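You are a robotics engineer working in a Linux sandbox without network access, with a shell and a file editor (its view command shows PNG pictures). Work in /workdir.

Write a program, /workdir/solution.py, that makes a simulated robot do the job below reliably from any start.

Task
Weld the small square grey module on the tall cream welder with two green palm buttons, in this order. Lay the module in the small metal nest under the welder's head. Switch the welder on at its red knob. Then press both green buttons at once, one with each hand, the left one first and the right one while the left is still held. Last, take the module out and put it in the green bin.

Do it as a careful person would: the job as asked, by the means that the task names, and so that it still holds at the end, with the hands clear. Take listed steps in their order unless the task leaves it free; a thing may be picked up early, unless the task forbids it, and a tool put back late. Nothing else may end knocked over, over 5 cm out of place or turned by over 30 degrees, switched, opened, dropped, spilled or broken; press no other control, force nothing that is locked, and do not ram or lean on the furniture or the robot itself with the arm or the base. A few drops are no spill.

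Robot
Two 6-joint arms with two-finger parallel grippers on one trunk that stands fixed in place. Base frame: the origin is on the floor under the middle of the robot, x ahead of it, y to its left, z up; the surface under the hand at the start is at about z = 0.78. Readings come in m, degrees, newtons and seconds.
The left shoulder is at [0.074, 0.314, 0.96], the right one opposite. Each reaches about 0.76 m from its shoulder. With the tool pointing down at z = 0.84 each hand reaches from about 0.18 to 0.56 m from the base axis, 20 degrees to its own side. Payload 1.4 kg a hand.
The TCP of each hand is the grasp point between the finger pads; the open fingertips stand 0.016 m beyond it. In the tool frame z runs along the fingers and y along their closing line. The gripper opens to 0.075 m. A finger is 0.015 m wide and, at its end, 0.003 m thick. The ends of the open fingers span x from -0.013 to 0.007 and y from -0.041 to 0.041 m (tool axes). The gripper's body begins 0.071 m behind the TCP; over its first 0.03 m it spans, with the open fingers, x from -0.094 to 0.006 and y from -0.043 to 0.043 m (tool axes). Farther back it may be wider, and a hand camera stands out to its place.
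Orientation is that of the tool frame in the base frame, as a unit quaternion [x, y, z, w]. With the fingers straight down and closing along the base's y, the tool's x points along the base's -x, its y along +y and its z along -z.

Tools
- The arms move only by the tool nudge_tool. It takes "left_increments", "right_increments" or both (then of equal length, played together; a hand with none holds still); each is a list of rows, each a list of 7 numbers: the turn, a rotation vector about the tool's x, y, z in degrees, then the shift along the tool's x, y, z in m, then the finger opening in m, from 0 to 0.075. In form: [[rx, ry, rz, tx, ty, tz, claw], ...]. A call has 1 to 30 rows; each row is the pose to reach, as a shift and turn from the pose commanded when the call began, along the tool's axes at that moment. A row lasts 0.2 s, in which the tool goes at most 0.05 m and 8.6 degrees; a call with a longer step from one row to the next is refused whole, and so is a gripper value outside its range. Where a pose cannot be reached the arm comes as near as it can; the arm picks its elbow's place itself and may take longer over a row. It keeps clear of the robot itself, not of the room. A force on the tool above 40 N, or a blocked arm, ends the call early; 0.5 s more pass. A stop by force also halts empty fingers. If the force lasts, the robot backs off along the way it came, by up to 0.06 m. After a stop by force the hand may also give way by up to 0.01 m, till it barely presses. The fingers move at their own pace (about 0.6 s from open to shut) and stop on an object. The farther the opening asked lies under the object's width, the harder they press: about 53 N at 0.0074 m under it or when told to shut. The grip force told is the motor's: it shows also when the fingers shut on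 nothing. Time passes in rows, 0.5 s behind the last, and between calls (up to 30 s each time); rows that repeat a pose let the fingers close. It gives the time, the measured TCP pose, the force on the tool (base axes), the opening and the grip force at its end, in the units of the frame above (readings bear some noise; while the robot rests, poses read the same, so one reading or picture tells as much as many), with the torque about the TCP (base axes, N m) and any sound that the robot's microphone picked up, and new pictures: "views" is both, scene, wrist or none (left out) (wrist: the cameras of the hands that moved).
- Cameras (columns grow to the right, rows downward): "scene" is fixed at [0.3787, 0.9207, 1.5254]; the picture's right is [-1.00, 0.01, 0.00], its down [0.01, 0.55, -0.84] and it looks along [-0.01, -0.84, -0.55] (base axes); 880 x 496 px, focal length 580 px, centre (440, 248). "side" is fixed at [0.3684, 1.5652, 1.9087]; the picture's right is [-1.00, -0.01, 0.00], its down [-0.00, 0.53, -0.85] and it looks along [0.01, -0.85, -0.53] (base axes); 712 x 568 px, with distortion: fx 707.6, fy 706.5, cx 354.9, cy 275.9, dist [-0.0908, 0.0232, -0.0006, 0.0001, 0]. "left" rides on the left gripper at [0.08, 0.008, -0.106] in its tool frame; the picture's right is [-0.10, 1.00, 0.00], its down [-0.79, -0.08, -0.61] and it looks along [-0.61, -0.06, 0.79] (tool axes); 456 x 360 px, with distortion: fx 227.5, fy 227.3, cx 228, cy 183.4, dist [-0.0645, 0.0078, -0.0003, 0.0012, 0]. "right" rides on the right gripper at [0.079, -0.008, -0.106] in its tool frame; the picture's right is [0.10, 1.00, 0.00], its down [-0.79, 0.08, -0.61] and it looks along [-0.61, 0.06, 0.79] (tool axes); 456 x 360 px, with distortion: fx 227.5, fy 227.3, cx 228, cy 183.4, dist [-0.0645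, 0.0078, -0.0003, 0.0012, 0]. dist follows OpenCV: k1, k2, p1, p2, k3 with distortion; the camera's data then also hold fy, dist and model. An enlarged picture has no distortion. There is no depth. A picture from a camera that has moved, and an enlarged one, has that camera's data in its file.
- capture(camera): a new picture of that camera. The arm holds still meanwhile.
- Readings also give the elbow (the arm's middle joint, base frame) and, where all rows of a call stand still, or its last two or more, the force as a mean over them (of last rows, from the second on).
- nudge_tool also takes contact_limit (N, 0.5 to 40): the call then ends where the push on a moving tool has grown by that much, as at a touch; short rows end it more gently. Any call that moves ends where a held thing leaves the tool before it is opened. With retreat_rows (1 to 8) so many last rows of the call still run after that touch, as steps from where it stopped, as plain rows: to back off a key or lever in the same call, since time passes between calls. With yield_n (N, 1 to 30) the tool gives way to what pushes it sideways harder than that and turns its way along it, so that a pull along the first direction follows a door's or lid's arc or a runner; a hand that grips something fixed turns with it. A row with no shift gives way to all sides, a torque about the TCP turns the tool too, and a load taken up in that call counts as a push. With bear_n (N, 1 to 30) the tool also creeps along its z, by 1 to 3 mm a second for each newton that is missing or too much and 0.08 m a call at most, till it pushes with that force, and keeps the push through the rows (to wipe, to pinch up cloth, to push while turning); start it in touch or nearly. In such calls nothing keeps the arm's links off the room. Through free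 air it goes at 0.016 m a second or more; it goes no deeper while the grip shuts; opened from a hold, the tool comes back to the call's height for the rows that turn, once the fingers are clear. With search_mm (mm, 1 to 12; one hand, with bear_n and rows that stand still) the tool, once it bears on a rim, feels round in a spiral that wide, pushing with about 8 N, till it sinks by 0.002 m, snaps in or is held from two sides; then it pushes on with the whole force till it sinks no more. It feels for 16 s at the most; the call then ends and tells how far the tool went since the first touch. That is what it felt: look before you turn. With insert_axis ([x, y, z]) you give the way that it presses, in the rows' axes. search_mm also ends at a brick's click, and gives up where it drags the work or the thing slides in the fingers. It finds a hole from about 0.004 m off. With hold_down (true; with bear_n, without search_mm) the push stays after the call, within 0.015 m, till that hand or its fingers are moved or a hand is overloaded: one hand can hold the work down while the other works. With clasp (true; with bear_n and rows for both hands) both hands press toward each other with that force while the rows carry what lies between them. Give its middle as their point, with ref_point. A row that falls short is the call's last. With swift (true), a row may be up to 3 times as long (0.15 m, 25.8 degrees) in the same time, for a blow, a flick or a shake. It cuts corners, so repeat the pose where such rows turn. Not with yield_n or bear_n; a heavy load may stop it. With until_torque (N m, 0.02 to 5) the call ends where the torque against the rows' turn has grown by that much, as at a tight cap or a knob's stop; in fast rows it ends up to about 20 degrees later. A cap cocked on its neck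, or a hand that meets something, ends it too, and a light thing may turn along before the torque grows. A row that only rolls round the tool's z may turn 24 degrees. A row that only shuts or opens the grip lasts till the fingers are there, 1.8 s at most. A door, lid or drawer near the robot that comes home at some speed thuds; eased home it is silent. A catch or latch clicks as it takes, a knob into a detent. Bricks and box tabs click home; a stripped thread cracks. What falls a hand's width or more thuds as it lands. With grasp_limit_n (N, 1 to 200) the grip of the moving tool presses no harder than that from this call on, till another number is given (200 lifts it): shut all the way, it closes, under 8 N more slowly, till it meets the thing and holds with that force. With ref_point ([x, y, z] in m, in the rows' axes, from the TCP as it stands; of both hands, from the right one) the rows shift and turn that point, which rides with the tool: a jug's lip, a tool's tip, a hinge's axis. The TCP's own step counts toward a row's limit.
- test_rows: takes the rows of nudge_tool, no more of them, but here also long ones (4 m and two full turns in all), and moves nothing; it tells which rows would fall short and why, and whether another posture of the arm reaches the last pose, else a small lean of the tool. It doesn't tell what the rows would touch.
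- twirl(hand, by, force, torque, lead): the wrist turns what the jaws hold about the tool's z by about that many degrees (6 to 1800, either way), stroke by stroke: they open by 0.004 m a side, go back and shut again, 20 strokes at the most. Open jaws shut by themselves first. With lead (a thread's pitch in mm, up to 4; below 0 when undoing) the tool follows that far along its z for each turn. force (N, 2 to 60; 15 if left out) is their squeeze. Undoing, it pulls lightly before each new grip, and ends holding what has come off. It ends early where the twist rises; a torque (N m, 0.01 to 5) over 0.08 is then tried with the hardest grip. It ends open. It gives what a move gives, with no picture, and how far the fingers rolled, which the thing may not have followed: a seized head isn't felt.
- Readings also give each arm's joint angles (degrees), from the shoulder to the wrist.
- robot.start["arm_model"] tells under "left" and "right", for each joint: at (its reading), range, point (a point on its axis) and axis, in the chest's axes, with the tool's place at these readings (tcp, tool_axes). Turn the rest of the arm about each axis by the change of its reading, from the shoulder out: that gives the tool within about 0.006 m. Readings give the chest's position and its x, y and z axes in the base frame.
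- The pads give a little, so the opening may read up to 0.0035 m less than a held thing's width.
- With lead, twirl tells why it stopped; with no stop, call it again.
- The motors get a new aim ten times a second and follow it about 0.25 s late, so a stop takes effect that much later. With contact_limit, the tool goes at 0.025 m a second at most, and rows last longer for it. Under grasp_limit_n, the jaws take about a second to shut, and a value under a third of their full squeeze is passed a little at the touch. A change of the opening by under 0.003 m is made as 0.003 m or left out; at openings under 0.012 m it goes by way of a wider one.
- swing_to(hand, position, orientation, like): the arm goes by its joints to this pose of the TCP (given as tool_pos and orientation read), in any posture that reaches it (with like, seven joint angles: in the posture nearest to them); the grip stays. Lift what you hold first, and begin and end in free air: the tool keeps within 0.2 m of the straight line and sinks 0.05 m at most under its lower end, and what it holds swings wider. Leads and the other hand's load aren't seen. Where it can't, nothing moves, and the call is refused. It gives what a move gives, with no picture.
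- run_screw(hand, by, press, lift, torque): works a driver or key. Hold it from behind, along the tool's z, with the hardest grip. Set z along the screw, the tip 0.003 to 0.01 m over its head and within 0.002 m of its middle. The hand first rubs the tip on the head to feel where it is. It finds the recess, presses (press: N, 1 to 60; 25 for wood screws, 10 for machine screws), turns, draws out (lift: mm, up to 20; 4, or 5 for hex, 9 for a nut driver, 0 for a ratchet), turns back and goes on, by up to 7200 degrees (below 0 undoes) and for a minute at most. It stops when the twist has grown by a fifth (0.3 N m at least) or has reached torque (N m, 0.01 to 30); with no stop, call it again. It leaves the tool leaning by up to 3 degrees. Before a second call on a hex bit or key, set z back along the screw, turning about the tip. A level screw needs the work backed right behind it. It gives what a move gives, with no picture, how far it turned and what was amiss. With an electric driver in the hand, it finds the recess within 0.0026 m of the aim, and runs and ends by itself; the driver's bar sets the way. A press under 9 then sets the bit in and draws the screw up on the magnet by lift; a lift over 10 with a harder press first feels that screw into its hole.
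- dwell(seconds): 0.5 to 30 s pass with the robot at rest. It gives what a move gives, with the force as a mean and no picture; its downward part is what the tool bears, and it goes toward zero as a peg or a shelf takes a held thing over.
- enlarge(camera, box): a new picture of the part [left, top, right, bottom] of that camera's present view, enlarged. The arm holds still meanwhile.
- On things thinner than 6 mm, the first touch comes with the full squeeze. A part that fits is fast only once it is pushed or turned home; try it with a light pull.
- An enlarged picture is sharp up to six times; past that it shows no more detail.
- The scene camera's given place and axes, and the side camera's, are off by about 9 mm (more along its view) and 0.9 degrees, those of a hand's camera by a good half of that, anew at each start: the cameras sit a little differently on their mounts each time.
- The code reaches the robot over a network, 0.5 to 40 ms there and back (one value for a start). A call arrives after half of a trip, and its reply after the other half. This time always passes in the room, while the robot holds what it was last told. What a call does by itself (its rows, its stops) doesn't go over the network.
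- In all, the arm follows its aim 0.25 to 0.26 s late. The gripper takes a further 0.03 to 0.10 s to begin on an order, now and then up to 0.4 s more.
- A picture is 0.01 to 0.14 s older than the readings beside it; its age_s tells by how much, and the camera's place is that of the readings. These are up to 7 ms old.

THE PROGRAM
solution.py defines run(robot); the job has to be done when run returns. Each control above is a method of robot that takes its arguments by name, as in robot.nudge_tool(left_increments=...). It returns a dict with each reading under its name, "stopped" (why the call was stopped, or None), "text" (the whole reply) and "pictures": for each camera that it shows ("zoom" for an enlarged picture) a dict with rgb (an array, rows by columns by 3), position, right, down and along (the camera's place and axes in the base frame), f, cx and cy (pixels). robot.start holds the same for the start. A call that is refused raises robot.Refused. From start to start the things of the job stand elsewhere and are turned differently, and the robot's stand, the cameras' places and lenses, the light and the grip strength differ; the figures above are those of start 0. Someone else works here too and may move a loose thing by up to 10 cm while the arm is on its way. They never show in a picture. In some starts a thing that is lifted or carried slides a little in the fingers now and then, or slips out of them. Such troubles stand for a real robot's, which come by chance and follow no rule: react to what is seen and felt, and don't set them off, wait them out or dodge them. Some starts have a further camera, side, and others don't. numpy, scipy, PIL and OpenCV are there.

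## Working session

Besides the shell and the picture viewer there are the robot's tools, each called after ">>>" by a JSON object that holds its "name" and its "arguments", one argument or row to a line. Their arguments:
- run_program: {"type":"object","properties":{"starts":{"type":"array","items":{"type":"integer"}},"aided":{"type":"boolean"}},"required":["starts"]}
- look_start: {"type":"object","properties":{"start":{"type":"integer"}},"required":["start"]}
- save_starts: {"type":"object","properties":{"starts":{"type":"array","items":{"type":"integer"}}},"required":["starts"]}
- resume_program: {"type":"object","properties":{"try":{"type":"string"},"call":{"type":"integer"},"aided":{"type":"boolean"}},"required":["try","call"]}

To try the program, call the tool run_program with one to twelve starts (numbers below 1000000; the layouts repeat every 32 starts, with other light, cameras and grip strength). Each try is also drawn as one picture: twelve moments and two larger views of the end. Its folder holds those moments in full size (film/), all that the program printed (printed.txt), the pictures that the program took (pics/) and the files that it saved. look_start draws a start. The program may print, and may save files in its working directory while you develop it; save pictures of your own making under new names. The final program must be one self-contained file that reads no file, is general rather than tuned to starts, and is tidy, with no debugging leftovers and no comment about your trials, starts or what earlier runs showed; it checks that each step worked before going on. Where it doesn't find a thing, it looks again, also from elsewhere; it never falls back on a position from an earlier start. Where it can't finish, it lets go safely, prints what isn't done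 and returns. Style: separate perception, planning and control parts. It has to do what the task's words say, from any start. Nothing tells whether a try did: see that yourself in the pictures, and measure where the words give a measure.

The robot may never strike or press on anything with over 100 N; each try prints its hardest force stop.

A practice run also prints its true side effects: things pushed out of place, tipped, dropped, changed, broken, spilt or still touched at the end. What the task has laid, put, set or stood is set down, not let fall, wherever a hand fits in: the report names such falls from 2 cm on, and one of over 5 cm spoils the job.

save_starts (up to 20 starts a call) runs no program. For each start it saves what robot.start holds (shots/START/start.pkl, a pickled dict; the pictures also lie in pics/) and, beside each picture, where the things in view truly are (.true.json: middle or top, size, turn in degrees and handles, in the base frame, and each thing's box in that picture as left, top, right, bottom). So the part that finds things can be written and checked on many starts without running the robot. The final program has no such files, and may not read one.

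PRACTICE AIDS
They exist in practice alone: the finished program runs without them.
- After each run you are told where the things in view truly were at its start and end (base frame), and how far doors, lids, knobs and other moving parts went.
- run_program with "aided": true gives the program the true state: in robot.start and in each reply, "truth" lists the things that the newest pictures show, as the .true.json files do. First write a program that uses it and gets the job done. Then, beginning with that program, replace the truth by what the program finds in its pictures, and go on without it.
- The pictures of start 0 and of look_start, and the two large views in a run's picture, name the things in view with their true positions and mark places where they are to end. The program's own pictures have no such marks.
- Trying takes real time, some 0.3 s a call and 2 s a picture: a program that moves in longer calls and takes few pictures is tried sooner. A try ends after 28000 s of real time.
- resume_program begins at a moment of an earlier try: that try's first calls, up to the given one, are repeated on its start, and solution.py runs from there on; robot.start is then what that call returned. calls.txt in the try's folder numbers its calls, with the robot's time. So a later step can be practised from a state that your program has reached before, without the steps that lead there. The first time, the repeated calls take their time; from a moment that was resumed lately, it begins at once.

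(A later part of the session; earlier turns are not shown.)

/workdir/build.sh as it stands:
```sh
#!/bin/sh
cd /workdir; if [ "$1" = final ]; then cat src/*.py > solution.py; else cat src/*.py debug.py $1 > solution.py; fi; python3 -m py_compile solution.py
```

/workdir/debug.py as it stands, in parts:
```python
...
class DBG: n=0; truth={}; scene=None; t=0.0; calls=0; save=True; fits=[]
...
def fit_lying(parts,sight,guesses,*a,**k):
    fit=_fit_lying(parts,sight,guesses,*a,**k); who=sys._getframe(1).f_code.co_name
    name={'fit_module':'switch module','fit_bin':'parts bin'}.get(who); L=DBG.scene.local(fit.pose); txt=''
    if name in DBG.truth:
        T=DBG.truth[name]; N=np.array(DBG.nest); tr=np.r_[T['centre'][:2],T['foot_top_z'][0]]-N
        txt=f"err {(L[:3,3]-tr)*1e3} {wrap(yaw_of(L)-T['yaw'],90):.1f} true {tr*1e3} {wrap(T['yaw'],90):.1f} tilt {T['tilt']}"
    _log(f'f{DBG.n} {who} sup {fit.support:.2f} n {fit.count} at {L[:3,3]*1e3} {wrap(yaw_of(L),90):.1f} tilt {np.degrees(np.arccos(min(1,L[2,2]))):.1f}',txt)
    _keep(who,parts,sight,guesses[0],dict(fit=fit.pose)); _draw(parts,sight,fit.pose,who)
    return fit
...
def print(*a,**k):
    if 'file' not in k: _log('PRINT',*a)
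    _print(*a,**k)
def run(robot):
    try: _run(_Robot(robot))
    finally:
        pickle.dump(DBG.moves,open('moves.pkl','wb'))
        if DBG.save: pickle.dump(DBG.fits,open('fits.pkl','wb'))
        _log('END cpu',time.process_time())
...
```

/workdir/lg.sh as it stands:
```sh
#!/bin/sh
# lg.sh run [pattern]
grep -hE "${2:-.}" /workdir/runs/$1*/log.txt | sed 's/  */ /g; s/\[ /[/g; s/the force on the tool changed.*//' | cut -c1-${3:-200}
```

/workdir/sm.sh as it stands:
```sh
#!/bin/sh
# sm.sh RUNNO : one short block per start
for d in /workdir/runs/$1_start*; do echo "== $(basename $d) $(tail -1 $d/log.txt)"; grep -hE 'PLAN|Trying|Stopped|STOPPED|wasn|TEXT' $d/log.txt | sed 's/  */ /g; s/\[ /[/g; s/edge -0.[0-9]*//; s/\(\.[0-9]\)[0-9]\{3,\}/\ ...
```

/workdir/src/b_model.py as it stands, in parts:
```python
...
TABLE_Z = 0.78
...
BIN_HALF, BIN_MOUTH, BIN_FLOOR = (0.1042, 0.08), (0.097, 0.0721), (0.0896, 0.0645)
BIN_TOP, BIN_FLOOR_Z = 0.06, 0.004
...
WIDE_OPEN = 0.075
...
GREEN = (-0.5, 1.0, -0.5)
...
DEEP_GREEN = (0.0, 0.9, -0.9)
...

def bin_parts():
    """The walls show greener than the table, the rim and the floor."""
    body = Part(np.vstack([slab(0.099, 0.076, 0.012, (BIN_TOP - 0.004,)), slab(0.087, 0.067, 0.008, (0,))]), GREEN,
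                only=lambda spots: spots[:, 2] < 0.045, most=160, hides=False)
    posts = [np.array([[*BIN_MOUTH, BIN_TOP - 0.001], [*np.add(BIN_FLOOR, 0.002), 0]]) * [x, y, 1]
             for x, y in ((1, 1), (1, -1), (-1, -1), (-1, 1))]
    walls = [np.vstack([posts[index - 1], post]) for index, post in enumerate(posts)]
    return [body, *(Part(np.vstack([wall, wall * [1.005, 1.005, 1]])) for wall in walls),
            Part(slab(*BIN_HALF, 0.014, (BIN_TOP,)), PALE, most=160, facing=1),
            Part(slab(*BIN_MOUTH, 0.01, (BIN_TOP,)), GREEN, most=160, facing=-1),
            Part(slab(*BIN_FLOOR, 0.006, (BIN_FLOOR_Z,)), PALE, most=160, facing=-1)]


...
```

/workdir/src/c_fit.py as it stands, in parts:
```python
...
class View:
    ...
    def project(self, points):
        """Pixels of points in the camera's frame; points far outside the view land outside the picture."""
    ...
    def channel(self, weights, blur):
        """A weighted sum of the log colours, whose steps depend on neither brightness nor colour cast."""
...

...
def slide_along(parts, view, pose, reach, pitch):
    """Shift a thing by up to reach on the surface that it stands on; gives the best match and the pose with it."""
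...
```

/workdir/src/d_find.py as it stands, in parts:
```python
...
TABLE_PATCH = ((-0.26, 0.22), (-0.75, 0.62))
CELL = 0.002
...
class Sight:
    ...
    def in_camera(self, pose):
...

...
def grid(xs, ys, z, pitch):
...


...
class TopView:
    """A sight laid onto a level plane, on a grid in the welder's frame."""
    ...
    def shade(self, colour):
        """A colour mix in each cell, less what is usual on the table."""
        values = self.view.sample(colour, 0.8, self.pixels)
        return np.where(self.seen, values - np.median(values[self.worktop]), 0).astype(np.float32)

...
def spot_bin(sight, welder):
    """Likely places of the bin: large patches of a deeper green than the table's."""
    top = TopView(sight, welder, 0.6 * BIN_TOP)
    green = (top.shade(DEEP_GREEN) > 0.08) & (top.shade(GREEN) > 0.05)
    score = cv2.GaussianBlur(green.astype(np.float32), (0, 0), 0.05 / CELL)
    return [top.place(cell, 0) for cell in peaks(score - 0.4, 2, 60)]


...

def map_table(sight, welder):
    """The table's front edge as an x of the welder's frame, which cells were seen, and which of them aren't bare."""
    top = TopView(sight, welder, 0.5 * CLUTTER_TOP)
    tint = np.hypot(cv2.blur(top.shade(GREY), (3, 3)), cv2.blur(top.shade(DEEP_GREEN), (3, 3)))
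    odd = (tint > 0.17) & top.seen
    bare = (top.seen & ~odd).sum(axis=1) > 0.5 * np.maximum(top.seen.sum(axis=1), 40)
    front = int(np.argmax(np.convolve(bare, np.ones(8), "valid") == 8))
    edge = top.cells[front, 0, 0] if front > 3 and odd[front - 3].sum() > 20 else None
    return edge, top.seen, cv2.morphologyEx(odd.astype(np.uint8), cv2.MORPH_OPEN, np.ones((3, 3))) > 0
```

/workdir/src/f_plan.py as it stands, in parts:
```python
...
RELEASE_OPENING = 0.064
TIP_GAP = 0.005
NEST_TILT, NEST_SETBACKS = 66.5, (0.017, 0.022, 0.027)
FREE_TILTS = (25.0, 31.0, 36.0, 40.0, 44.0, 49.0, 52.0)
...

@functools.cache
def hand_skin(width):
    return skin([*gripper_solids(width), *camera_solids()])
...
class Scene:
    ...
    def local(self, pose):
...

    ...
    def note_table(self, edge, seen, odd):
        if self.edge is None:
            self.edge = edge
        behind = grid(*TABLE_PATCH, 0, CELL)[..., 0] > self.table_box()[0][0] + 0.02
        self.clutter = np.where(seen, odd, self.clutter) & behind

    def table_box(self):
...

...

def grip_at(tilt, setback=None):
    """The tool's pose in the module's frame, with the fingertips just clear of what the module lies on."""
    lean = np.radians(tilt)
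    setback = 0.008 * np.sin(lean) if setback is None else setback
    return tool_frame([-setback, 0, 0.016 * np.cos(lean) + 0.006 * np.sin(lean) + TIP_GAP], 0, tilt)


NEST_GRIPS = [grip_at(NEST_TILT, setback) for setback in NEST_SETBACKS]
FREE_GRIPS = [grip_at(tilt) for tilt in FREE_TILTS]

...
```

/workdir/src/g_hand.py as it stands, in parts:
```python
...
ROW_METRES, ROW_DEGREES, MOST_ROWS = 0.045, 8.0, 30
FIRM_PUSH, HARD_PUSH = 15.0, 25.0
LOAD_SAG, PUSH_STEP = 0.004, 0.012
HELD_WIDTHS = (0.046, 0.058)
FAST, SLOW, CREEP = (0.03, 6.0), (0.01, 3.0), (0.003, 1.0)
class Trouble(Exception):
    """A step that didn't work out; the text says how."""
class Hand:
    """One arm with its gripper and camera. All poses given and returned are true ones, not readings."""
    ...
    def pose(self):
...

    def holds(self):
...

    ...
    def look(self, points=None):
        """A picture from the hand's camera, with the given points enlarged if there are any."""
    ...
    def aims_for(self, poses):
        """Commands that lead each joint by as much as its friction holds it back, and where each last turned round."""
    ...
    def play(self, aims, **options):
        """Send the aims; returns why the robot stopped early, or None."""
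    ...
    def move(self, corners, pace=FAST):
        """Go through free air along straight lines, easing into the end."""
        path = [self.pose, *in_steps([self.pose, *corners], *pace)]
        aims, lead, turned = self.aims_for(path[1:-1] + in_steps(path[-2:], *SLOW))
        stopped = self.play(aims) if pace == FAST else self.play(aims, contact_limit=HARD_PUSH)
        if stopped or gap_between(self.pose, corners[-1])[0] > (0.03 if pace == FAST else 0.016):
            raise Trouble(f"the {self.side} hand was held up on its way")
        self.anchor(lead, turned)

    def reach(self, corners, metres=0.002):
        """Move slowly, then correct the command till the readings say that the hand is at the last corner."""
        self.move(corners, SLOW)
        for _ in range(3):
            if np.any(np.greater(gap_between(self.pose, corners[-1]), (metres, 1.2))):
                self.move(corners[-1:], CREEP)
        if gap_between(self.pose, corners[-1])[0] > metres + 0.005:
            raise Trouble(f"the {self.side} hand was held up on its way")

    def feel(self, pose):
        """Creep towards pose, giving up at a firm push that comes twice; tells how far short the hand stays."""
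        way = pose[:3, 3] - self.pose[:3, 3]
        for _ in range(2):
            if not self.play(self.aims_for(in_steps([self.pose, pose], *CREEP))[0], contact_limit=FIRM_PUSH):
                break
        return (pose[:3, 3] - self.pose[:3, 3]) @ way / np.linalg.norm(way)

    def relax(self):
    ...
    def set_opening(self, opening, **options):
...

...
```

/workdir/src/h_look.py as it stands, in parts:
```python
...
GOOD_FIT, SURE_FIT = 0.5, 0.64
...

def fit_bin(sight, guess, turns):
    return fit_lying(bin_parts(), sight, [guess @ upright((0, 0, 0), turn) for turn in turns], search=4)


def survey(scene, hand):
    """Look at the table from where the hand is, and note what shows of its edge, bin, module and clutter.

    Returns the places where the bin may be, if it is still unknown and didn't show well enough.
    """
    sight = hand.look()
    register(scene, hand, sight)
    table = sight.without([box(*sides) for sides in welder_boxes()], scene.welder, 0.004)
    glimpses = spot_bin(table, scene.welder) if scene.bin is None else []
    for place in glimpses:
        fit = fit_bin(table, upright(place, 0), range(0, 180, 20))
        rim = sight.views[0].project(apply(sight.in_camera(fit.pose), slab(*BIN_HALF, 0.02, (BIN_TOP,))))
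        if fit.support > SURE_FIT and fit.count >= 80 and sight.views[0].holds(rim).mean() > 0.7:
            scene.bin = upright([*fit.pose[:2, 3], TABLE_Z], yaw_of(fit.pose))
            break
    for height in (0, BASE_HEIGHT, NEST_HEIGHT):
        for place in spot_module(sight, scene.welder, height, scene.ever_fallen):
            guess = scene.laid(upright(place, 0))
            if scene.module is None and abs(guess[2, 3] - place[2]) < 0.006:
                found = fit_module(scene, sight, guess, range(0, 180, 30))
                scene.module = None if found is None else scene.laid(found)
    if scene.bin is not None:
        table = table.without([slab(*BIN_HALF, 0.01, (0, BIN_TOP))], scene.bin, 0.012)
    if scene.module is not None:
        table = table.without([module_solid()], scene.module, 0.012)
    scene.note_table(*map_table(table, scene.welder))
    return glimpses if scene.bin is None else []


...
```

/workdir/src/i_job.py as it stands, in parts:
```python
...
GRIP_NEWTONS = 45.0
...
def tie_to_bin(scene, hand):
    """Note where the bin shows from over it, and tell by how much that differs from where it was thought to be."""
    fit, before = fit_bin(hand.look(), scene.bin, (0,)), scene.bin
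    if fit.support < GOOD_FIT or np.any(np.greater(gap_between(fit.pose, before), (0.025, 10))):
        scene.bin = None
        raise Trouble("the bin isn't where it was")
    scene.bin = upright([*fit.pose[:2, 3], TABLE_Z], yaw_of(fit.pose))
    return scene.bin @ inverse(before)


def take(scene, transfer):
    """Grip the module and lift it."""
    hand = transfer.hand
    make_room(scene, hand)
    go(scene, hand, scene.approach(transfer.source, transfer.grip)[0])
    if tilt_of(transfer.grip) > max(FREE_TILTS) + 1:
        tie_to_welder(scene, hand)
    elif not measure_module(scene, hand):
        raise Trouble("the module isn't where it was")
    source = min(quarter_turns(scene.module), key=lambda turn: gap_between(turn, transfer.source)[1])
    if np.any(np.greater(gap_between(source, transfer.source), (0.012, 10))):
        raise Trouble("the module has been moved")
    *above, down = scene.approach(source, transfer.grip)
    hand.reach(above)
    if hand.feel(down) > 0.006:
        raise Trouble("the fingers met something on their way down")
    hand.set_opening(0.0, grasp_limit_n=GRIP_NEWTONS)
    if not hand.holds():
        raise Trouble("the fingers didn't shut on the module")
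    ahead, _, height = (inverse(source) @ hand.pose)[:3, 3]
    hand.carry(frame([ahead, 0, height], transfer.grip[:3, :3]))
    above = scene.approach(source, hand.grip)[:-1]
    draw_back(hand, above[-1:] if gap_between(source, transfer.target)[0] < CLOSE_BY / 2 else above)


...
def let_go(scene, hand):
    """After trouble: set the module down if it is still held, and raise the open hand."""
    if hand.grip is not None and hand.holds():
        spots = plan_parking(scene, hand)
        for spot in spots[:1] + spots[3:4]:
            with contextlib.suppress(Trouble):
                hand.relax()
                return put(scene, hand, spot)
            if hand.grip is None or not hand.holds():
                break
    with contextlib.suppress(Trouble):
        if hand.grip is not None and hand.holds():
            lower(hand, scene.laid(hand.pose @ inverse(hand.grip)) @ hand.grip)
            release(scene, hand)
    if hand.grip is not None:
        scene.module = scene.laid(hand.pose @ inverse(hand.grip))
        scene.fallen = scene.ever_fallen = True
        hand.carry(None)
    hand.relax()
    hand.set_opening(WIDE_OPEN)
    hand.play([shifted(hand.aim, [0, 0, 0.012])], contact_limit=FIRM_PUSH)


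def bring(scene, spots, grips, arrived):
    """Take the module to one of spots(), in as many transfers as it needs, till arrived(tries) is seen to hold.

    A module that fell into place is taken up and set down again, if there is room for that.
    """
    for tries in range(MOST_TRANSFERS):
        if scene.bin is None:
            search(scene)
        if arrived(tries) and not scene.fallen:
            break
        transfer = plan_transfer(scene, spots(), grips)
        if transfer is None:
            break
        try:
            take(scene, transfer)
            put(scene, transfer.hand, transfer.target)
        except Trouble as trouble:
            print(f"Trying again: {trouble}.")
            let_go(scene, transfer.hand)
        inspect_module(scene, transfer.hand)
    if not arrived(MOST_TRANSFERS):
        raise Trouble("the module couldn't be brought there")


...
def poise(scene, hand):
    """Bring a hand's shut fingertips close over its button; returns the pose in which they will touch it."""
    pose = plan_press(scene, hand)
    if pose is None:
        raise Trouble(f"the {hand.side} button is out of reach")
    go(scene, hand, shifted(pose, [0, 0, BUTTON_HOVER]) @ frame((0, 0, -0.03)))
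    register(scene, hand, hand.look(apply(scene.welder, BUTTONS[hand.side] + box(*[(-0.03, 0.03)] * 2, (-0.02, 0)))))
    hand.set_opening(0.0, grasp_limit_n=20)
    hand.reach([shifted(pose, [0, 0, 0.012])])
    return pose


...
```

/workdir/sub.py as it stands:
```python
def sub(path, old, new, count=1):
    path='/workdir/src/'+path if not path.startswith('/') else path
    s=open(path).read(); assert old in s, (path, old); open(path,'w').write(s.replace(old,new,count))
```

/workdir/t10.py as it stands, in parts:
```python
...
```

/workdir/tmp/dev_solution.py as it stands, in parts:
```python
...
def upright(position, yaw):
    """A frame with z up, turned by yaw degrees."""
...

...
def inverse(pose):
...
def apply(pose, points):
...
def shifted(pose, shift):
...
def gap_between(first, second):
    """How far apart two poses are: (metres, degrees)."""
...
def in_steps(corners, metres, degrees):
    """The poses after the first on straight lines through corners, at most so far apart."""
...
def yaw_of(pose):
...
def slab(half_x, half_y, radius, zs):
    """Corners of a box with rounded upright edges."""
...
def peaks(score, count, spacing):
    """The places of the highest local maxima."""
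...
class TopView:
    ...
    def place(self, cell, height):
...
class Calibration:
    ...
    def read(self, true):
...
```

```bash
cd /workdir && python3 - <<'EOF'
from sub import sub
# bin
sub('d_find.py','''    """Likely places of the bin: large patches of a deeper green than the table's."""
    top = TopView(sight, welder, 0.6 * BIN_TOP)
    green = (top.shade(DEEP_GREEN) > 0.08) & (top.shade(GREEN) > 0.05)
    score = cv2.GaussianBlur(green.astype(np.float32), (0, 0), 0.05 / CELL)
''','''    """Likely places of the bin: large patches of a deeper green than the table's."""
    top = TopView(sight, welder, 0.6 * BIN_TOP)
    score = cv2.GaussianBlur((top.shade(GREEN) > 0.12).astype(np.float32), (0, 0), 0.05 / CELL)
''')
sub('d_find.py','''        return np.where(self.seen, values - np.median(values[self.worktop]), 0).astype(np.float32)''',
'''        usual = np.median(values[self.worktop] if self.worktop.sum() > 500 else self.view.channel(colour, 0.8))
        return np.where(self.seen, values - usual, 0).astype(np.float32)''')
sub('d_find.py','''def map_table(''','''def fit_bin(sight, guess, turns, reach):
    """The bin's pose within reach of guess, trying it turned by each of turns; None if it doesn't show there."""
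    starts = [sight.in_camera(guess @ upright((0, 0, 0), turn)) for turn in turns]
    slid = sorted((slide_along(bin_parts(), sight.views[0], start, reach, 0.005) for start in starts),
                  key=lambda result: -result[0])
    fit = fit_lying(bin_parts(), sight, [sight.camera @ pose for _, pose in slid[:3]])
    return upright([*fit.pose[:2, 3], TABLE_Z], yaw_of(fit.pose)) if fit.support > 0.72 and fit.count >= 70 else None


def map_table(''')
sub('b_model.py','def bin_parts','@functools.cache\ndef bin_parts')
sub('h_look.py','''def fit_bin(sight, guess, turns):
    return fit_lying(bin_parts(), sight, [guess @ upright((0, 0, 0), turn) for turn in turns], search=4)


''','')
sub('h_look.py','''        fit = fit_bin(table, upright(place, 0), range(0, 180, 20))
        rim = sight.views[0].project(apply(sight.in_camera(fit.pose), slab(*BIN_HALF, 0.02, (BIN_TOP,))))
        if fit.support > SURE_FIT and fit.count >= 80 and sight.views[0].holds(rim).mean() > 0.7:
            scene.bin = upright([*fit.pose[:2, 3], TABLE_Z], yaw_of(fit.pose))
            break
''','''        if scene.bin is None:
            scene.bin = fit_bin(table, upright(place, 0), np.arange(0, 180, 7.5), 0.11)
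''')
sub('i_job.py','''    """Note where the bin shows from over it, and tell by how much that differs from where it was thought to be."""
    fit, before = fit_bin(hand.look(), scene.bin, (0,)), scene.bin
    if fit.support < GOOD_FIT or np.any(np.greater(gap_between(fit.pose, before), (0.025, 10))):
        scene.bin = None
        raise Trouble("the bin isn't where it was")
    scene.bin = upright([*fit.pose[:2, 3], TABLE_Z], yaw_of(fit.pose))
''','''    """Note where the bin shows from over it, and tell by how much that differs from where it was thought to be."""
    before, scene.bin = scene.bin, fit_bin(hand.look(), scene.bin, (-4, 0, 4), 0.03)
    if scene.bin is None:
        raise Trouble("the bin isn't where it was")
''')
sub('f_plan.py','''        behind = grid(*TABLE_PATCH, 0, CELL)[..., 0] > self.table_box()[0][0] + 0.02
        self.clutter = np.where(seen, odd, self.clutter) & behind
''','''        cells = grid(*TABLE_PATCH, 0, CELL)
        self.clutter = np.where(seen, odd, self.clutter) & (cells[..., 0] > self.table_box()[0][0] + 0.02)
        if self.bin is not None:
            self.clutter &= np.any(np.abs(apply(inverse(self.local(self.bin)), cells)[..., :2]) > BIN_HALF, axis=-1)
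''')
# grips
sub('f_plan.py','TIP_GAP = 0.005\n','TIP_GAP, NEST_TIP_GAP = 0.005, 0.0075\n')
sub('f_plan.py','''def grip_at(tilt, setback=None):''','''def grip_at(tilt, setback, gap):''')
sub('f_plan.py','''    setback = 0.008 * np.sin(lean) if setback is None else setback
''','')
sub('f_plan.py','+ TIP_GAP], 0, tilt)','+ gap], 0, tilt)')
sub('f_plan.py','grip_at(NEST_TILT, setback) for','grip_at(NEST_TILT, setback, NEST_TIP_GAP) for')
sub('f_plan.py','[grip_at(tilt) for','[grip_at(tilt, 0.008 * np.sin(np.radians(tilt)), TIP_GAP) for')
# feel and move
sub('g_hand.py','''        stopped = self.play(aims) if pace == FAST else self.play(aims, contact_limit=HARD_PUSH)
        if stopped or gap_between''','''        if self.play(aims) or gap_between''')
sub('g_hand.py','''        """Creep towards pose, giving up at a firm push that comes twice; tells how far short the hand stays."""
        way = pose[:3, 3] - self.pose[:3, 3]
        for _ in range(2):
            if not self.play(self.aims_for(in_steps([self.pose, pose], *CREEP))[0], contact_limit=FIRM_PUSH):
                break
        return (pose[:3, 3] - self.pose[:3, 3]) @ way / np.linalg.norm(way)
''','''        """Creep towards pose, in stages so short that the soft arm can't push hard; tells how far short it stays."""
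        way = pose[:3, 3] - self.pose[:3, 3]
        way /= np.linalg.norm(way)
        for stage in in_steps([self.pose, pose], FEEL_STAGE, 10):
            stopped = self.play(self.aims_for(in_steps([self.pose, stage], *CREEP))[0])
            if stopped or (stage[:3, 3] - self.pose[:3, 3]) @ way > 0.008:
                break
        return (pose[:3, 3] - self.pose[:3, 3]) @ way
''')
sub('g_hand.py','FIRM_PUSH, HARD_PUSH = 15.0, 25.0\nLOAD_SAG, PUSH_STEP = 0.004, 0.012','LOAD_SAG, PUSH_STEP, FEEL_STAGE = 0.004, 0.012, 0.028')
sub('i_job.py','0.012])], contact_limit=FIRM_PUSH)','0.012])])')
sub('g_hand.py','''                self.move(corners[-1:], CREEP)
        if gap_between(self.pose, corners[-1])[0] > metres + 0.005:''','''                self.move(corners[-1:], CREEP)
        if gap_between(self.pose, corners[-1])[0] > metres + 0.008:''')
sub('g_hand.py','HELD_WIDTHS = (0.046, 0.058)','HELD_WIDTHS = (0.046, 0.055)')
sub('i_job.py','''    hand.set_opening(0.0, grasp_limit_n=GRIP_NEWTONS)
    if not hand.holds():
''','''    hand.set_opening(0.0, grasp_limit_n=GRIP_NEWTONS)
    if hand.width > HELD_WIDTHS[1]:
        hand.set_opening(WIDE_OPEN)
        hand.reach([shifted(hand.pose, [0, 0, 0.004])])
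        hand.set_opening(0.0, grasp_limit_n=GRIP_NEWTONS)
    if not hand.holds():
''')
s=open('debug.py').read()
s+='''
DBG.plays=[]
_fo=Hand.follow
def _fol(self,reply,aims):
    before=self.aim; r0=self.read; _fo(self,reply,aims)
    real=getattr(self,'real',before); self.real=real@inverse(before)@self.aim
    who=[sys._getframe(k).f_code.co_name for k in range(2,7)]
    DBG.plays.append(dict(side=self.side,who=who,aims=[real@inverse(before)@a for a in aims],real=self.real,r0=r0,read=self.read,held=self.grip is not None,stopped=bool(reply['stopped']),force=reply[self.side+'_wrist_force'],t=reply['t'],joints=reply[self.side+'_joint angles']))
    DBG.arms={**getattr(DBG,'arms',{}),self.side:self.arm.__dict__}
Hand.follow=_fol
'''
s=s.replace("pickle.dump(DBG.moves,open('moves.pkl','wb'))","pickle.dump((DBG.moves,DBG.plays,DBG.arms),open('moves.pkl','wb'))")
open('debug.py','w').write(s)
EOF
./build.sh && cat > t12.py <<'EOF'
from t11 import *
for f in B:
    if np.linalg.norm(f['camera'][:3,3]-f['true'][:3,3])<0.24 and f['scene']['bin'] is not None: continue
    r=[(np.linalg.norm(p[:2]-f['true'][:2,3])*1e3).round() for p in spot_bin(f['sight'],f['scene']['welder'])]; print(f['run'][4:],f['n'],*r,end='; ')
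EOF
python3 t12.py
```

```text
start3 9 51.0; start3 9 51.0; start0 9 66.0; start23 10 78.0; start23 34 78.0; start4 9 67.0; start8 7 110.0; start14 7 105.0; start14 11 96.0; start14 13 103.0; start23 11 78.0; start23 13 81.0; start23 16 68.0; start23 18 81.0; start23 20 66.0; start23 22 63.0; start23 25; start23 27 71.0; start23 33 76.0; start23 35 73.0; start29 9 78.0; start8 7 109.0; start8 10 118.0; start8 14 108.0; start8 17 108.0; start8 19 66.0; 
```

```bash
cd /workdir && cat > t12.py <<'EOF'
from t11 import *
R={}
for f in B:
    if np.linalg.norm(f['camera'][:3,3]-f['true'][:3,3])<0.24 and f['scene']['bin'] is not None: continue
    top=TopView(f['sight'],f['scene']['welder'],0.5*BIN_TOP); g=top.shade(GREEN)
    for th,sg in itertools.product((0.12,0.2,0.26),(0.05,0.07)):
        sc=cv2.GaussianBlur((g>th).astype(np.float32),(0,0),sg/CELL,borderType=cv2.BORDER_CONSTANT); p=peaks(sc,2,60)
        R.setdefault((th,sg),[]).append((round(np.linalg.norm(top.place(p[0],0)[:2]-f['true'][:2,3])*1e3),round(100*sc[p[0]]),round(100*sc[p[1]]) if len(p)>1 else 0))
for k,v in R.items():
    print(k); [print('  ',*[f'{x:3d}' for x in c]) for c in zip(*v)]
EOF
python3 t12.py
```

```text
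(0.12, 0.05)
    75  77  91  87  87  86  33  27  88  27  87  89  91  89  64  75  98  81  85  82  99  35  33  43  36  61
    77  76  90  60  61  88  82  84  43  70  60  57  95  52  67  64  37  61  54  58  73  79  86  66  71  67
    12  12   0   0   0   6  13  12  15   0   0   0  11   0  11   0   8  12   0   0  11  12   0   0   0  18
(0.12, 0.07)
    32  34  62  82  80  70  30  23  86  16  80  80  68  77  66  62  99  72  78  70  84  33  38  20  16  46
    61  59  75  41  43  71  62  64  29  55  42  41  81  37  50  49  23  44  38  43  52  59  69  51  57  49
     7   7   0   0   0   3   7   6   8   0   0   0   6   0   6   0   4   6   0   0   6   7   0   0   0  10
(0.2, 0.05)
    97  96 112  91  91  94  37  35  90  66  91  91  89  87  62  75  98  91  87  82 102  40  33  70  62  83
    72  71  83  54  56  83  74  75  40  47  55  54  93  50  66  61  33  51  49  55  66  72  82  44  56  55
    61  61  57   0   0   4   9   8  11  37   0   0   6   0   6   0   4   8   0   0  46   9   0  43  45  14
(0.2, 0.07)
    80  82  98  86  86  80  30  24  88  43  86  82  64  77  64  64  97  84  82  72  94  34  33  40  37  56
    52  51  64  36  38  65  56  58  26  35  37  37  79  35  48  46  20  35  33  40  45  54  60  31  43  39
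     3   3   0   0   0   2   5   4   6   0   0   0   3   0   3   0   2   4   0   0   4   4   0  31   0   7
(0.26, 0.05)
    97  97 112  91  89  93  39  40  93  68  91  90   6  86  69  75  98  91  87  80 101  44  33  72  64  83
    71  69  81  53  54  82  70  71  38  45  53  52  88  46  62  59  32  49  47  52  64  68  80  42  55  53
    59  58  53   0   0   3   7   7  10  34   0   0  88   0   5   0   2   4   0   0  43   7   0  40  43  47
(0.26, 0.07)
    82  84 100  86  85  83  28  24  90  47  86  82  53  77  62  64  97  84  83  73  94  34  33  41  39  57
    50  49  61  35  36  62  54  55  24  33  35  36  75  33  43  44  20  33  32  37  42  51  56  29  42  37
     3   3   0   0   0   2   4   4   5   0   0   0   2   0   3   0   1   2   0   0   4   4   0   0   0   6
```

```bash
cd /workdir && python3 - <<'EOF'
from sub import sub
sub('d_find.py','(0, 0), 0.05 / CELL)\n    return [top.place(cell, 0) for cell in peaks(score - 0.4, 2, 60)]','(0, 0), 0.07 / CELL)\n    return [top.place(cell, 0) for cell in peaks(score - 0.27, 2, 60)]')
sub('d_find.py','0.6 * BIN_TOP','0.5 * BIN_TOP')
sub('h_look.py','7.5), 0.11)','7.5), 0.12)')
sub('/workdir/debug.py',"'fit_bin':'parts bin'}","'fit_bin':'parts bin'}")
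EOF
./build.sh
```

```text
(no output)
```

>>> {"name": "run_program", "arguments": {
  "starts": [23,14,8,12,20,17],
  "aided": true
}}

```text
start 23: the program ran to its end; ended at 255 s after 178 calls; force stops 0; side effects: none; picture: runs/026_start23/film.png
truly, at the start (base frame, m): switch module middle [0.486, 0.348, 0.79], turned 179.0 degrees; ultrasonic welder nest top [0.64, 0.25, 0.825], turned -90.0 degrees; ultrasonic welder power switch middle [0.589, 0.25, 1.07], turned to -0.0 degrees (shut 0.0, open 90.0); ultrasonic welder left palm button middle [0.59, 0.365, 0.822], slid to -0.0 (shut 0.0, open 0.004); ultrasonic welder right palm button middle [0.59, 0.135, 0.822], slid to -0.0 (shut 0.0, open 0.004); parts bin middle [0.556, -0.278, 0.81], turned 28.0 degrees; insulating tape middle [0.54, 0.439, 0.789], turned 0.0 degrees; ultrasonic welder tool middle [0.64, 0.25, 0.91], slid to -0.0 (shut 0.0, open 0.012); ultrasonic welder ram middle [0.64, 0.25, 1.008], slid to -0.0 (shut 0.0, open 0.06); cross screwdriver middle [0.6, -0.48, 0.795], turned 15.0 degrees; screw station power switch middle [0.597, -0.535, 0.825], turned to -0.0 degrees (shut 0.0, open 90.0)
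truly, at the end (base frame, m): switch module middle [0.58, -0.268, 0.794], turned 133.0 degrees; ultrasonic welder nest top [0.64, 0.25, 0.825], turned -90.0 degrees; ultrasonic welder power switch middle [0.589, 0.25, 1.07], turned to 90.0 degrees (shut 0.0, open 90.0); ultrasonic welder left palm button middle [0.59, 0.365, 0.822], slid to -0.0 (shut 0.0, open 0.004); ultrasonic welder right palm button middle [0.59, 0.135, 0.822], slid to -0.0 (shut 0.0, open 0.004); parts bin middle [0.556, -0.278, 0.81], turned 28.0 degrees; insulating tape middle [0.54, 0.439, 0.789], turned 0.0 degrees; ultrasonic welder ram middle [0.64, 0.25, 1.008], slid to -0.0 (shut 0.0, open 0.06); cross screwdriver middle [0.6, -0.48, 0.795], turned 15.0 degrees; screw station power switch middle [0.597, -0.535, 0.825], turned to -0.0 degrees (shut 0.0, open 90.0); ultrasonic welder tool middle [0.64, 0.25, 0.91], slid to -0.0 (shut 0.0, open 0.012)
truly, parts that move: ultrasonic welder power switch turns from 0 (shut) to 90 (open) degrees: -0 at the start, -0 to 90 on the way, 90 at the end; ultrasonic welder left palm button slides from 0 (shut) to 4 (open) mm: -0 at the start, -0 to 4 on the way, -0 at the end; ultrasonic welder right palm button slides from 0 (shut) to 4 (open) mm: -0 at the start, -0 to 4 on the way, -0 at the end; ultrasonic welder tool slides from 0 (shut) to 12 (open) mm: -0 at the start, -0 to 0.3 on the way, -0 at the end; ultrasonic welder ram slides from 0 (shut) to 60 (open) mm: -0 at the start, -0 to -0 on the way, -0 at the end; screw station power switch turns from 0 (shut) to 90 (open) degrees: -0 at the start, -0 to -0 on the way, -0 at the end
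Done: lay the module in the nest.
Done: switch the welder on.
Done: press both green buttons.
Done: put the module in the green bin.

start 14: the program ran to its end; ended at 285 s after 213 calls; force stops 0; side effects: none; picture: runs/026_start14/film.png
truly, at the start (base frame, m): switch module middle [0.588, 0.388, 0.79], turned 94.0 degrees; ultrasonic welder nest top [0.64, 0.1, 0.825], turned -90.0 degrees; ultrasonic welder power switch middle [0.589, 0.1, 1.07], turned to -0.0 degrees (shut 0.0, open 90.0); ultrasonic welder left palm button middle [0.59, 0.215, 0.822], slid to -0.0 (shut 0.0, open 0.004); ultrasonic welder right palm button middle [0.59, -0.015, 0.822], slid to -0.0 (shut 0.0, open 0.004); parts bin middle [0.755, -0.2, 0.81], turned 0.0 degrees; cross screwdriver middle [0.6, -0.63, 0.795], turned 15.0 degrees; insulating tape middle [0.715, 0.46, 0.789], turned 0.0 degrees
truly, at the end (base frame, m): switch module middle [0.743, -0.202, 0.794], turned 90.0 degrees; ultrasonic welder nest top [0.64, 0.1, 0.825], turned -90.0 degrees; ultrasonic welder power switch middle [0.589, 0.1, 1.07], turned to 90.0 degrees (shut 0.0, open 90.0); ultrasonic welder left palm button middle [0.59, 0.215, 0.822], slid to -0.0 (shut 0.0, open 0.004); ultrasonic welder right palm button middle [0.59, -0.015, 0.822], slid to -0.0 (shut 0.0, open 0.004); parts bin middle [0.755, -0.2, 0.81], turned 0.0 degrees; cross screwdriver middle [0.6, -0.63, 0.795], turned 15.0 degrees
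truly, parts that move: ultrasonic welder power switch turns from 0 (shut) to 90 (open) degrees: -0 at the start, -0 to 90 on the way, 90 at the end; ultrasonic welder left palm button slides from 0 (shut) to 4 (open) mm: -0 at the start, -0 to 4 on the way, -0 at the end; ultrasonic welder right palm button slides from 0 (shut) to 4 (open) mm: -0 at the start, -0 to 4 on the way, -0 at the end; ultrasonic welder tool slides from 0 (shut) to 12 (open) mm: -0 at the start, -0 to -0 on the way, -0 at the end; ultrasonic welder ram slides from 0 (shut) to 60 (open) mm: -0 at the start, -0 to 44.8 on the way, -0 at the end; screw station power switch turns from 0 (shut) to 90 (open) degrees: -0 at the start, -0 to -0 on the way, -0 at the end
Trying again: the left hand's camera didn't make out the welder.
Done: lay the module in the nest.
Done: switch the welder on.
Done: press both green buttons.
Done: put the module in the green bin.

start 8: the program ran to its end; ended at 373 s after 279 calls; force stops 0; side effects: none; picture: runs/026_start8/film.png
truly, at the start (base frame, m): switch module middle [0.607, 0.337, 0.79], turned -166.0 degrees; ultrasonic welder nest top [0.64, 0.1, 0.825], turned -90.0 degrees; ultrasonic welder power switch middle [0.589, 0.1, 1.07], turned to -0.0 degrees (shut 0.0, open 90.0); ultrasonic welder left palm button middle [0.59, 0.215, 0.822], slid to -0.0 (shut 0.0, open 0.004); ultrasonic welder right palm button middle [0.59, -0.015, 0.822], slid to -0.0 (shut 0.0, open 0.004); parts bin middle [0.75, -0.2, 0.81], turned 0.0 degrees; cross screwdriver middle [0.6, -0.63, 0.795], turned 15.0 degrees; insulating tape middle [0.71, 0.46, 0.789], turned 0.0 degrees
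truly, at the end (base frame, m): switch module middle [0.736, -0.201, 0.794], turned -179.0 degrees; ultrasonic welder nest top [0.64, 0.1, 0.825], turned -90.0 degrees; ultrasonic welder power switch middle [0.589, 0.1, 1.07], turned to 90.0 degrees (shut 0.0, open 90.0); ultrasonic welder left palm button middle [0.59, 0.215, 0.822], slid to -0.0 (shut 0.0, open 0.004); ultrasonic welder right palm button middle [0.59, -0.015, 0.822], slid to -0.0 (shut 0.0, open 0.004); parts bin middle [0.75, -0.2, 0.81], turned 0.0 degrees; cross screwdriver middle [0.6, -0.63, 0.795], turned 15.0 degrees
truly, parts that move: ultrasonic welder power switch turns from 0 (shut) to 90 (open) degrees: -0 at the start, -0 to 90 on the way, 90 at the end; ultrasonic welder left palm button slides from 0 (shut) to 4 (open) mm: -0 at the start, -0 to 4 on the way, -0 at the end; ultrasonic welder right palm button slides from 0 (shut) to 4 (open) mm: -0 at the start, -0 to 3.5 on the way, -0 at the end; ultrasonic welder tool slides from 0 (shut) to 12 (open) mm: -0 at the start, -0 to 6.8 on the way, -0 at the end; ultrasonic welder ram slides from 0 (shut) to 60 (open) mm: -0 at the start, -0 to 60 on the way, -0 at the end; screw station power switch turns from 0 (shut) to 90 (open) degrees: -0 at the start, -0 to -0 on the way, -0 at the end
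Trying again: the module slipped out of the fingers.
Done: lay the module in the nest.
Done: switch the welder on.
Done: press both green buttons.
Trying again: the module slipped out of the fingers.
Done: put the module in the green bin.

start 12: the program ran to its end; ended at 293 s after 231 calls; force stops 0; side effects: none; picture: runs/026_start12/film.png
truly, at the start (base frame, m): switch module middle [0.67, 0.217, 0.79], turned -4.0 degrees; ultrasonic welder nest top [0.69, 0.0, 0.825], turned -90.0 degrees; ultrasonic welder power switch middle [0.639, 0.0, 1.07], turned to -0.0 degrees (shut 0.0, open 90.0); ultrasonic welder left palm button middle [0.64, 0.115, 0.822], slid to -0.0 (shut 0.0, open 0.004); ultrasonic welder right palm button middle [0.64, -0.115, 0.822], slid to -0.0 (shut 0.0, open 0.004); parts bin middle [0.683, -0.312, 0.81], turned 161.0 degrees; insulating tape middle [0.713, 0.36, 0.789], turned 0.0 degrees; ultrasonic welder tool middle [0.69, 0.0, 0.91], slid to -0.0 (shut 0.0, open 0.012); ultrasonic welder ram middle [0.69, 0.0, 1.008], slid to -0.0 (shut 0.0, open 0.06)
truly, at the end (base frame, m): switch module middle [0.688, -0.002, 0.835], turned 0.0 degrees; ultrasonic welder nest top [0.69, 0.0, 0.825], turned -90.0 degrees; ultrasonic welder power switch middle [0.639, 0.0, 1.07], turned to -0.0 degrees (shut 0.0, open 90.0); ultrasonic welder left palm button middle [0.64, 0.115, 0.822], slid to -0.0 (shut 0.0, open 0.004); ultrasonic welder right palm button middle [0.64, -0.115, 0.822], slid to -0.0 (shut 0.0, open 0.004); parts bin middle [0.683, -0.312, 0.81], turned 161.0 degrees
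truly, parts that move: ultrasonic welder power switch turns from 0 (shut) to 90 (open) degrees: -0 at the start, -0 to -0 on the way, -0 at the end; ultrasonic welder left palm button slides from 0 (shut) to 4 (open) mm: -0 at the start, -0 to 4 on the way, -0 at the end; ultrasonic welder right palm button slides from 0 (shut) to 4 (open) mm: -0 at the start, -0 to 4 on the way, -0 at the end; ultrasonic welder tool slides from 0 (shut) to 12 (open) mm: -0 at the start, -0 to -0 on the way, -0 at the end; ultrasonic welder ram slides from 0 (shut) to 60 (open) mm: -0 at the start, -0 to -0 on the way, -0 at the end
Done: lay the module in the nest.
Done: switch the welder on.
Stopped: the welder's head wasn't heard to come down. Not done: press both green buttons; put the module in the green bin.

start 20: the program ran to its end; ended at 271 s after 202 calls; force stops 0; side effects: none; picture: runs/026_start20/film.png
truly, at the start (base frame, m): switch module middle [0.626, 0.349, 0.79], turned 25.0 degrees; ultrasonic welder nest top [0.69, 0.1, 0.825], turned -90.0 degrees; ultrasonic welder power switch middle [0.639, 0.1, 1.07], turned to -0.0 degrees (shut 0.0, open 90.0); ultrasonic welder left palm button middle [0.64, 0.215, 0.822], slid to -0.0 (shut 0.0, open 0.004); ultrasonic welder right palm button middle [0.64, -0.015, 0.822], slid to -0.0 (shut 0.0, open 0.004); parts bin middle [0.68, -0.22, 0.81], turned 155.0 degrees; ultrasonic welder tool middle [0.69, 0.1, 0.91], slid to -0.0 (shut 0.0, open 0.012); ultrasonic welder ram middle [0.69, 0.1, 1.008], slid to -0.0 (shut 0.0, open 0.06); insulating tape middle [0.771, 0.46, 0.789], turned 0.0 degrees; cross screwdriver middle [0.65, -0.63, 0.795], turned 15.0 degrees
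truly, at the end (base frame, m): switch module middle [0.648, -0.206, 0.794], turned -24.0 degrees; ultrasonic welder nest top [0.69, 0.1, 0.825], turned -90.0 degrees; ultrasonic welder power switch middle [0.639, 0.1, 1.07], turned to 90.0 degrees (shut 0.0, open 90.0); ultrasonic welder left palm button middle [0.64, 0.215, 0.822], slid to -0.0 (shut 0.0, open 0.004); ultrasonic welder right palm button middle [0.64, -0.015, 0.822], slid to -0.0 (shut 0.0, open 0.004); parts bin middle [0.68, -0.22, 0.81], turned 155.0 degrees
truly, parts that move: ultrasonic welder power switch turns from 0 (shut) to 90 (open) degrees: -0 at the start, -0 to 90 on the way, 90 at the end; ultrasonic welder left palm button slides from 0 (shut) to 4 (open) mm: -0 at the start, -0 to 4 on the way, -0 at the end; ultrasonic welder right palm button slides from 0 (shut) to 4 (open) mm: -0 at the start, -0 to 4 on the way, -0 at the end; ultrasonic welder tool slides from 0 (shut) to 12 (open) mm: -0 at the start, -0 to 6.8 on the way, -0 at the end; ultrasonic welder ram slides from 0 (shut) to 60 (open) mm: -0 at the start, -0 to 60 on the way, -0 at the end
Done: lay the module in the nest.
Done: switch the welder on.
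Done: press both green buttons.
Done: put the module in the green bin.

start 17: the program ran to its end; ended at 280 s after 202 calls; force stops 0; side effects: none; picture: runs/026_start17/film.png
truly, at the start (base frame, m): switch module middle [0.495, -0.012, 0.79], turned 84.0 degrees; ultrasonic welder nest top [0.64, 0.0, 0.825], turned -90.0 degrees; ultrasonic welder power switch middle [0.589, 0.0, 1.07], turned to -0.0 degrees (shut 0.0, open 90.0); ultrasonic welder left palm button middle [0.59, 0.115, 0.822], slid to -0.0 (shut 0.0, open 0.004); ultrasonic welder right palm button middle [0.59, -0.115, 0.822], slid to -0.0 (shut 0.0, open 0.004); parts bin middle [0.608, -0.512, 0.81], turned 16.0 degrees; insulating tape middle [0.54, 0.232, 0.789], turned 0.0 degrees; ultrasonic welder tool middle [0.64, 0.0, 0.91], slid to -0.0 (shut 0.0, open 0.012); ultrasonic welder ram middle [0.64, 0.0, 1.008], slid to -0.0 (shut 0.0, open 0.06)
truly, at the end (base frame, m): switch module middle [0.603, -0.529, 0.794], turned 46.0 degrees; ultrasonic welder nest top [0.64, 0.0, 0.825], turned -90.0 degrees; ultrasonic welder power switch middle [0.589, 0.0, 1.07], turned to 90.0 degrees (shut 0.0, open 90.0); ultrasonic welder left palm button middle [0.59, 0.115, 0.822], slid to -0.0 (shut 0.0, open 0.004); ultrasonic welder right palm button middle [0.59, -0.115, 0.822], slid to -0.0 (shut 0.0, open 0.004); parts bin middle [0.608, -0.512, 0.81], turned 16.0 degrees; insulating tape middle [0.54, 0.232, 0.789], turned 0.0 degrees
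truly, parts that move: ultrasonic welder power switch turns from 0 (shut) to 90 (open) degrees: -0 at the start, -0 to 90 on the way, 90 at the end; ultrasonic welder left palm button slides from 0 (shut) to 4 (open) mm: -0 at the start, -0 to 4 on the way, -0 at the end; ultrasonic welder right palm button slides from 0 (shut) to 4 (open) mm: -0 at the start, -0 to 4 on the way, -0 at the end; ultrasonic welder tool slides from 0 (shut) to 12 (open) mm: -0 at the start, -0 to 6.8 on the way, -0 at the end; ultrasonic welder ram slides from 0 (shut) to 60 (open) mm: -0 at the start, -0 to 60 on the way, -0 at the end; screw station power switch turns from 0 (shut) to 90 (open) degrees: -0 at the start, -0 to -0 on the way, -0 at the end
Done: lay the module in the nest.
Done: switch the welder on.
Done: press both green buttons.
Trying again: the module slipped out of the fingers.
Done: put the module in the green bin.
```

```bash
cd /workdir && ./sm.sh 026; ./lg.sh 026_start12 . 170 | sed -n '/Done: lay/,/Done: switch/p'; ./lg.sh 026_start14 . 170 | grep -B6 -A3 'Trying'
```

```text
== 026_start12 [231   293] END cpu 14.219161965
[37 52] PLAN left tilt 36 yaw -5 -> [-133. 80. -45.] 0 cost 6.2  room 3.0 24.0
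[63 82] PLAN left tilt 67 yaw -0 -> [0. 0. 0.] 0 cost 2.2  room 27.5 9.2
[92 116] PLAN left tilt 67 yaw 1 -> [0. 0. 0.] 0 cost 2.6  room 11.6 9.2
[139 180] click; [145 185] click; [174 222] click; [178 226] click; [207 262] click; [213 267] click; 
[223 280] PRINT Stopped: the welder's head wasn't heard to come down. Not done: press both green buttons; put the module in the gr
== 026_start14 [213   285] END cpu 20.745502043
[35 43] PLAN left tilt 25 yaw 4 -> [-133. 120. -45.] 0 cost 3.3  room 45.0 24.0
[58 70] PLAN left tilt 67 yaw 0 -> [0. 0. 0.] 0 cost 2.2  room 27.5 9.2
[62 74] PRINT Trying again: the left hand's camera didn't make out the welder.
[69 81] PLAN left tilt 67 yaw -0 -> [0. 0. 0.] 0 cost 2.2  room 27.5 9.2
[113 139] click; [135 174] click; [141 179] thud, click; 
[156 201] PLAN left tilt 67 yaw 1 -> [-133. -160. -45.] 0 cost 5.4  room 8.8 24.0
[182 236] PLAN right tilt 52 yaw 0 -> [98. -303.4 -41. ] -1 cost 2.6  room 30.3 8.0
== 026_start17 [202   280] END cpu 27.651140265
[40 54] PLAN left tilt 67 yaw -5 -> [0. 0. 0.] 0 cost 2.2  room 27.5 9.2
[80 107] click; [108 148] click; [114 152] click, thud; 
[129 173] PLAN right tilt 67 yaw 0 -> [-133. -240. -45.] 0 cost 4.3  room 8.6 27.5
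[156 216] PLAN right tilt 36 yaw -0 -> [-29.7 -539.6 -41. ] -44 cost 1.3  room 42.0 15.7
[167 232] STOPPED stopped in row 4 (right hand): the held thing left the tool; the commanded pose is now the measured one
[167 232] PRINT Trying again: the module slipped out of the fingers.
[174 238] PLAN right tilt 36 yaw -1 -> [-29.7 -539.6 -41. ] -44 cost 1.3  room 42.0 15.7
== 026_start20 [202   271] END cpu 20.702669081
[35 43] PLAN left tilt 31 yaw 25 -> [-133. 120. -45.] 0 cost 3.3  room 33.0 24.0
[59 70] PLAN left tilt 67 yaw 0 -> [0. 0. 0.] 0 cost 2.2  room 27.5 9.2
[98 121] click; [125 162] click; [129 165] thud; [131 167] click; 
[146 188] PLAN left tilt 67 yaw 2 -> [-133. -200. -45.] -15 cost 4.1  room 8.1 25.7
[172 223] PLAN right tilt 36 yaw -15 -> [-44.3 -304.8 -41. ] -24 cost 1.2  room 30.0 13.2
== 026_start23 [178   255] END cpu 23.687330622
[43 60] PLAN left tilt 67 yaw -1 -> [0. 0. 0.] 0 cost 2.2  room 27.5 9.2
[79 106] click; [102 143] click; [110 149] thud, click; 
[125 170] PLAN left tilt 67 yaw 1 -> [-133. -240. -45.] 0 cost 4.2  room 7.6 27.5
[150 207] PLAN right tilt 25 yaw -1 -> [-52.9 -515.6 -41. ] -47 cost 0.9  room 45.0 20.8
== 026_start8 [279   373] END cpu 33.502243658
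[35 43] PLAN left tilt 25 yaw 14 -> [-133. 160. -45.] -15 cost 3.3  room 19.2 19.0
[46 59] STOPPED stopped in row 10 (left hand): the held thing left the tool; the commanded pose is now the measured one
[46 59] PRINT Trying again: the module slipped out of the fingers.
[64 75] PLAN left tilt 67 yaw -7 -> [0. 0. 0.] 0 cost 2.3  room 27.5 9.2
[93 111] PLAN left tilt 67 yaw -1 -> [0. 0. 0.] 0 cost 3.1  room 11.2 12.3
[126 159] click; [151 199] click; [157 203] click, thud; 
[172 226] PLAN left tilt 67 yaw 1 -> [-133. -160. -45.] 0 cost 4.7  room 12.1 24.0
[198 262] PLAN right tilt 52 yaw -0 -> [93.6 -303.9 -41. ] -2 cost 2.5  room 34.5 8.0
[210 285] STOPPED stopped in row 7 (right hand): the held thing left the tool; the commanded pose is now the measured one
[210 285] PRINT Trying again: the module slipped out of the fingers.
[228 302] PLAN right tilt 25 yaw -0 -> [-133. -240. -45.] 0 cost 4.0  room 12.2 50.4
[252 332] PLAN right tilt 52 yaw 0 -> [93.6 -303.9 -41. ] -2 cost 2.5  room 35.2 8.0
[115 142] PRINT Done: lay the module in the nest.
[116 145] go<switch_on left read+ [16.6 -36.5 77.5] miss [-1.8 -0.3 1.3]
[117 147] opening left 0.04 -> 0.0399
[120 148] f24 fit_welder sup 0.62 n 177 [-4.4 -1.1 4.5 -1.2 -0.2 0.1]
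[121 153] go<rest left read+ [-268. 415.1 -75. ] miss [-0.2 0.8 -2.5]
[121 153] PRINT Done: switch the welder on.
[55 69] visit<inspect_module left read+ [-52.4 4.3 39.2] miss [0. -1.3 -0.5]
[58 70] f14 fit_welder sup 0.56 n 90 [0.2 0.3 -2. 0.2 0.1 0. ]
[58 70] f15 fit_module sup 0.86 n 509 at [-135. 119.4 -41.9] 0.1 tilt 0.3 err [0. 0.4 3.1] 0.1 true [-135. 119. -45.] 0.0 tilt 0
[58 70] PLAN left tilt 67 yaw 0 -> [0. 0. 0.] 0 cost 2.2 edge -0.21799999999999997 room 27.5 9.299999999999999
[59 74] go<take left read+ [37.9 -3.7 -38.7] miss [-1. 1.6 -1.1]
[62 74] f16 fit_welder sup 0.46 n 221 [-0.2 0.7 -4.4 -0. 0.5 -0.1]
[62 74] PRINT Trying again: the left hand's camera didn't make out the welder.
[64 76] opening left 0.075 -> 0.0751
[66 80] visit<inspect_module left read+ [-36.1 3.5 32.4] miss [-0.4 0.1 -0.5]
[69 81] f17 fit_welder sup 0.57 n 91 [-0. 1.3 -2.9 0.1 0.3 0.2]
```

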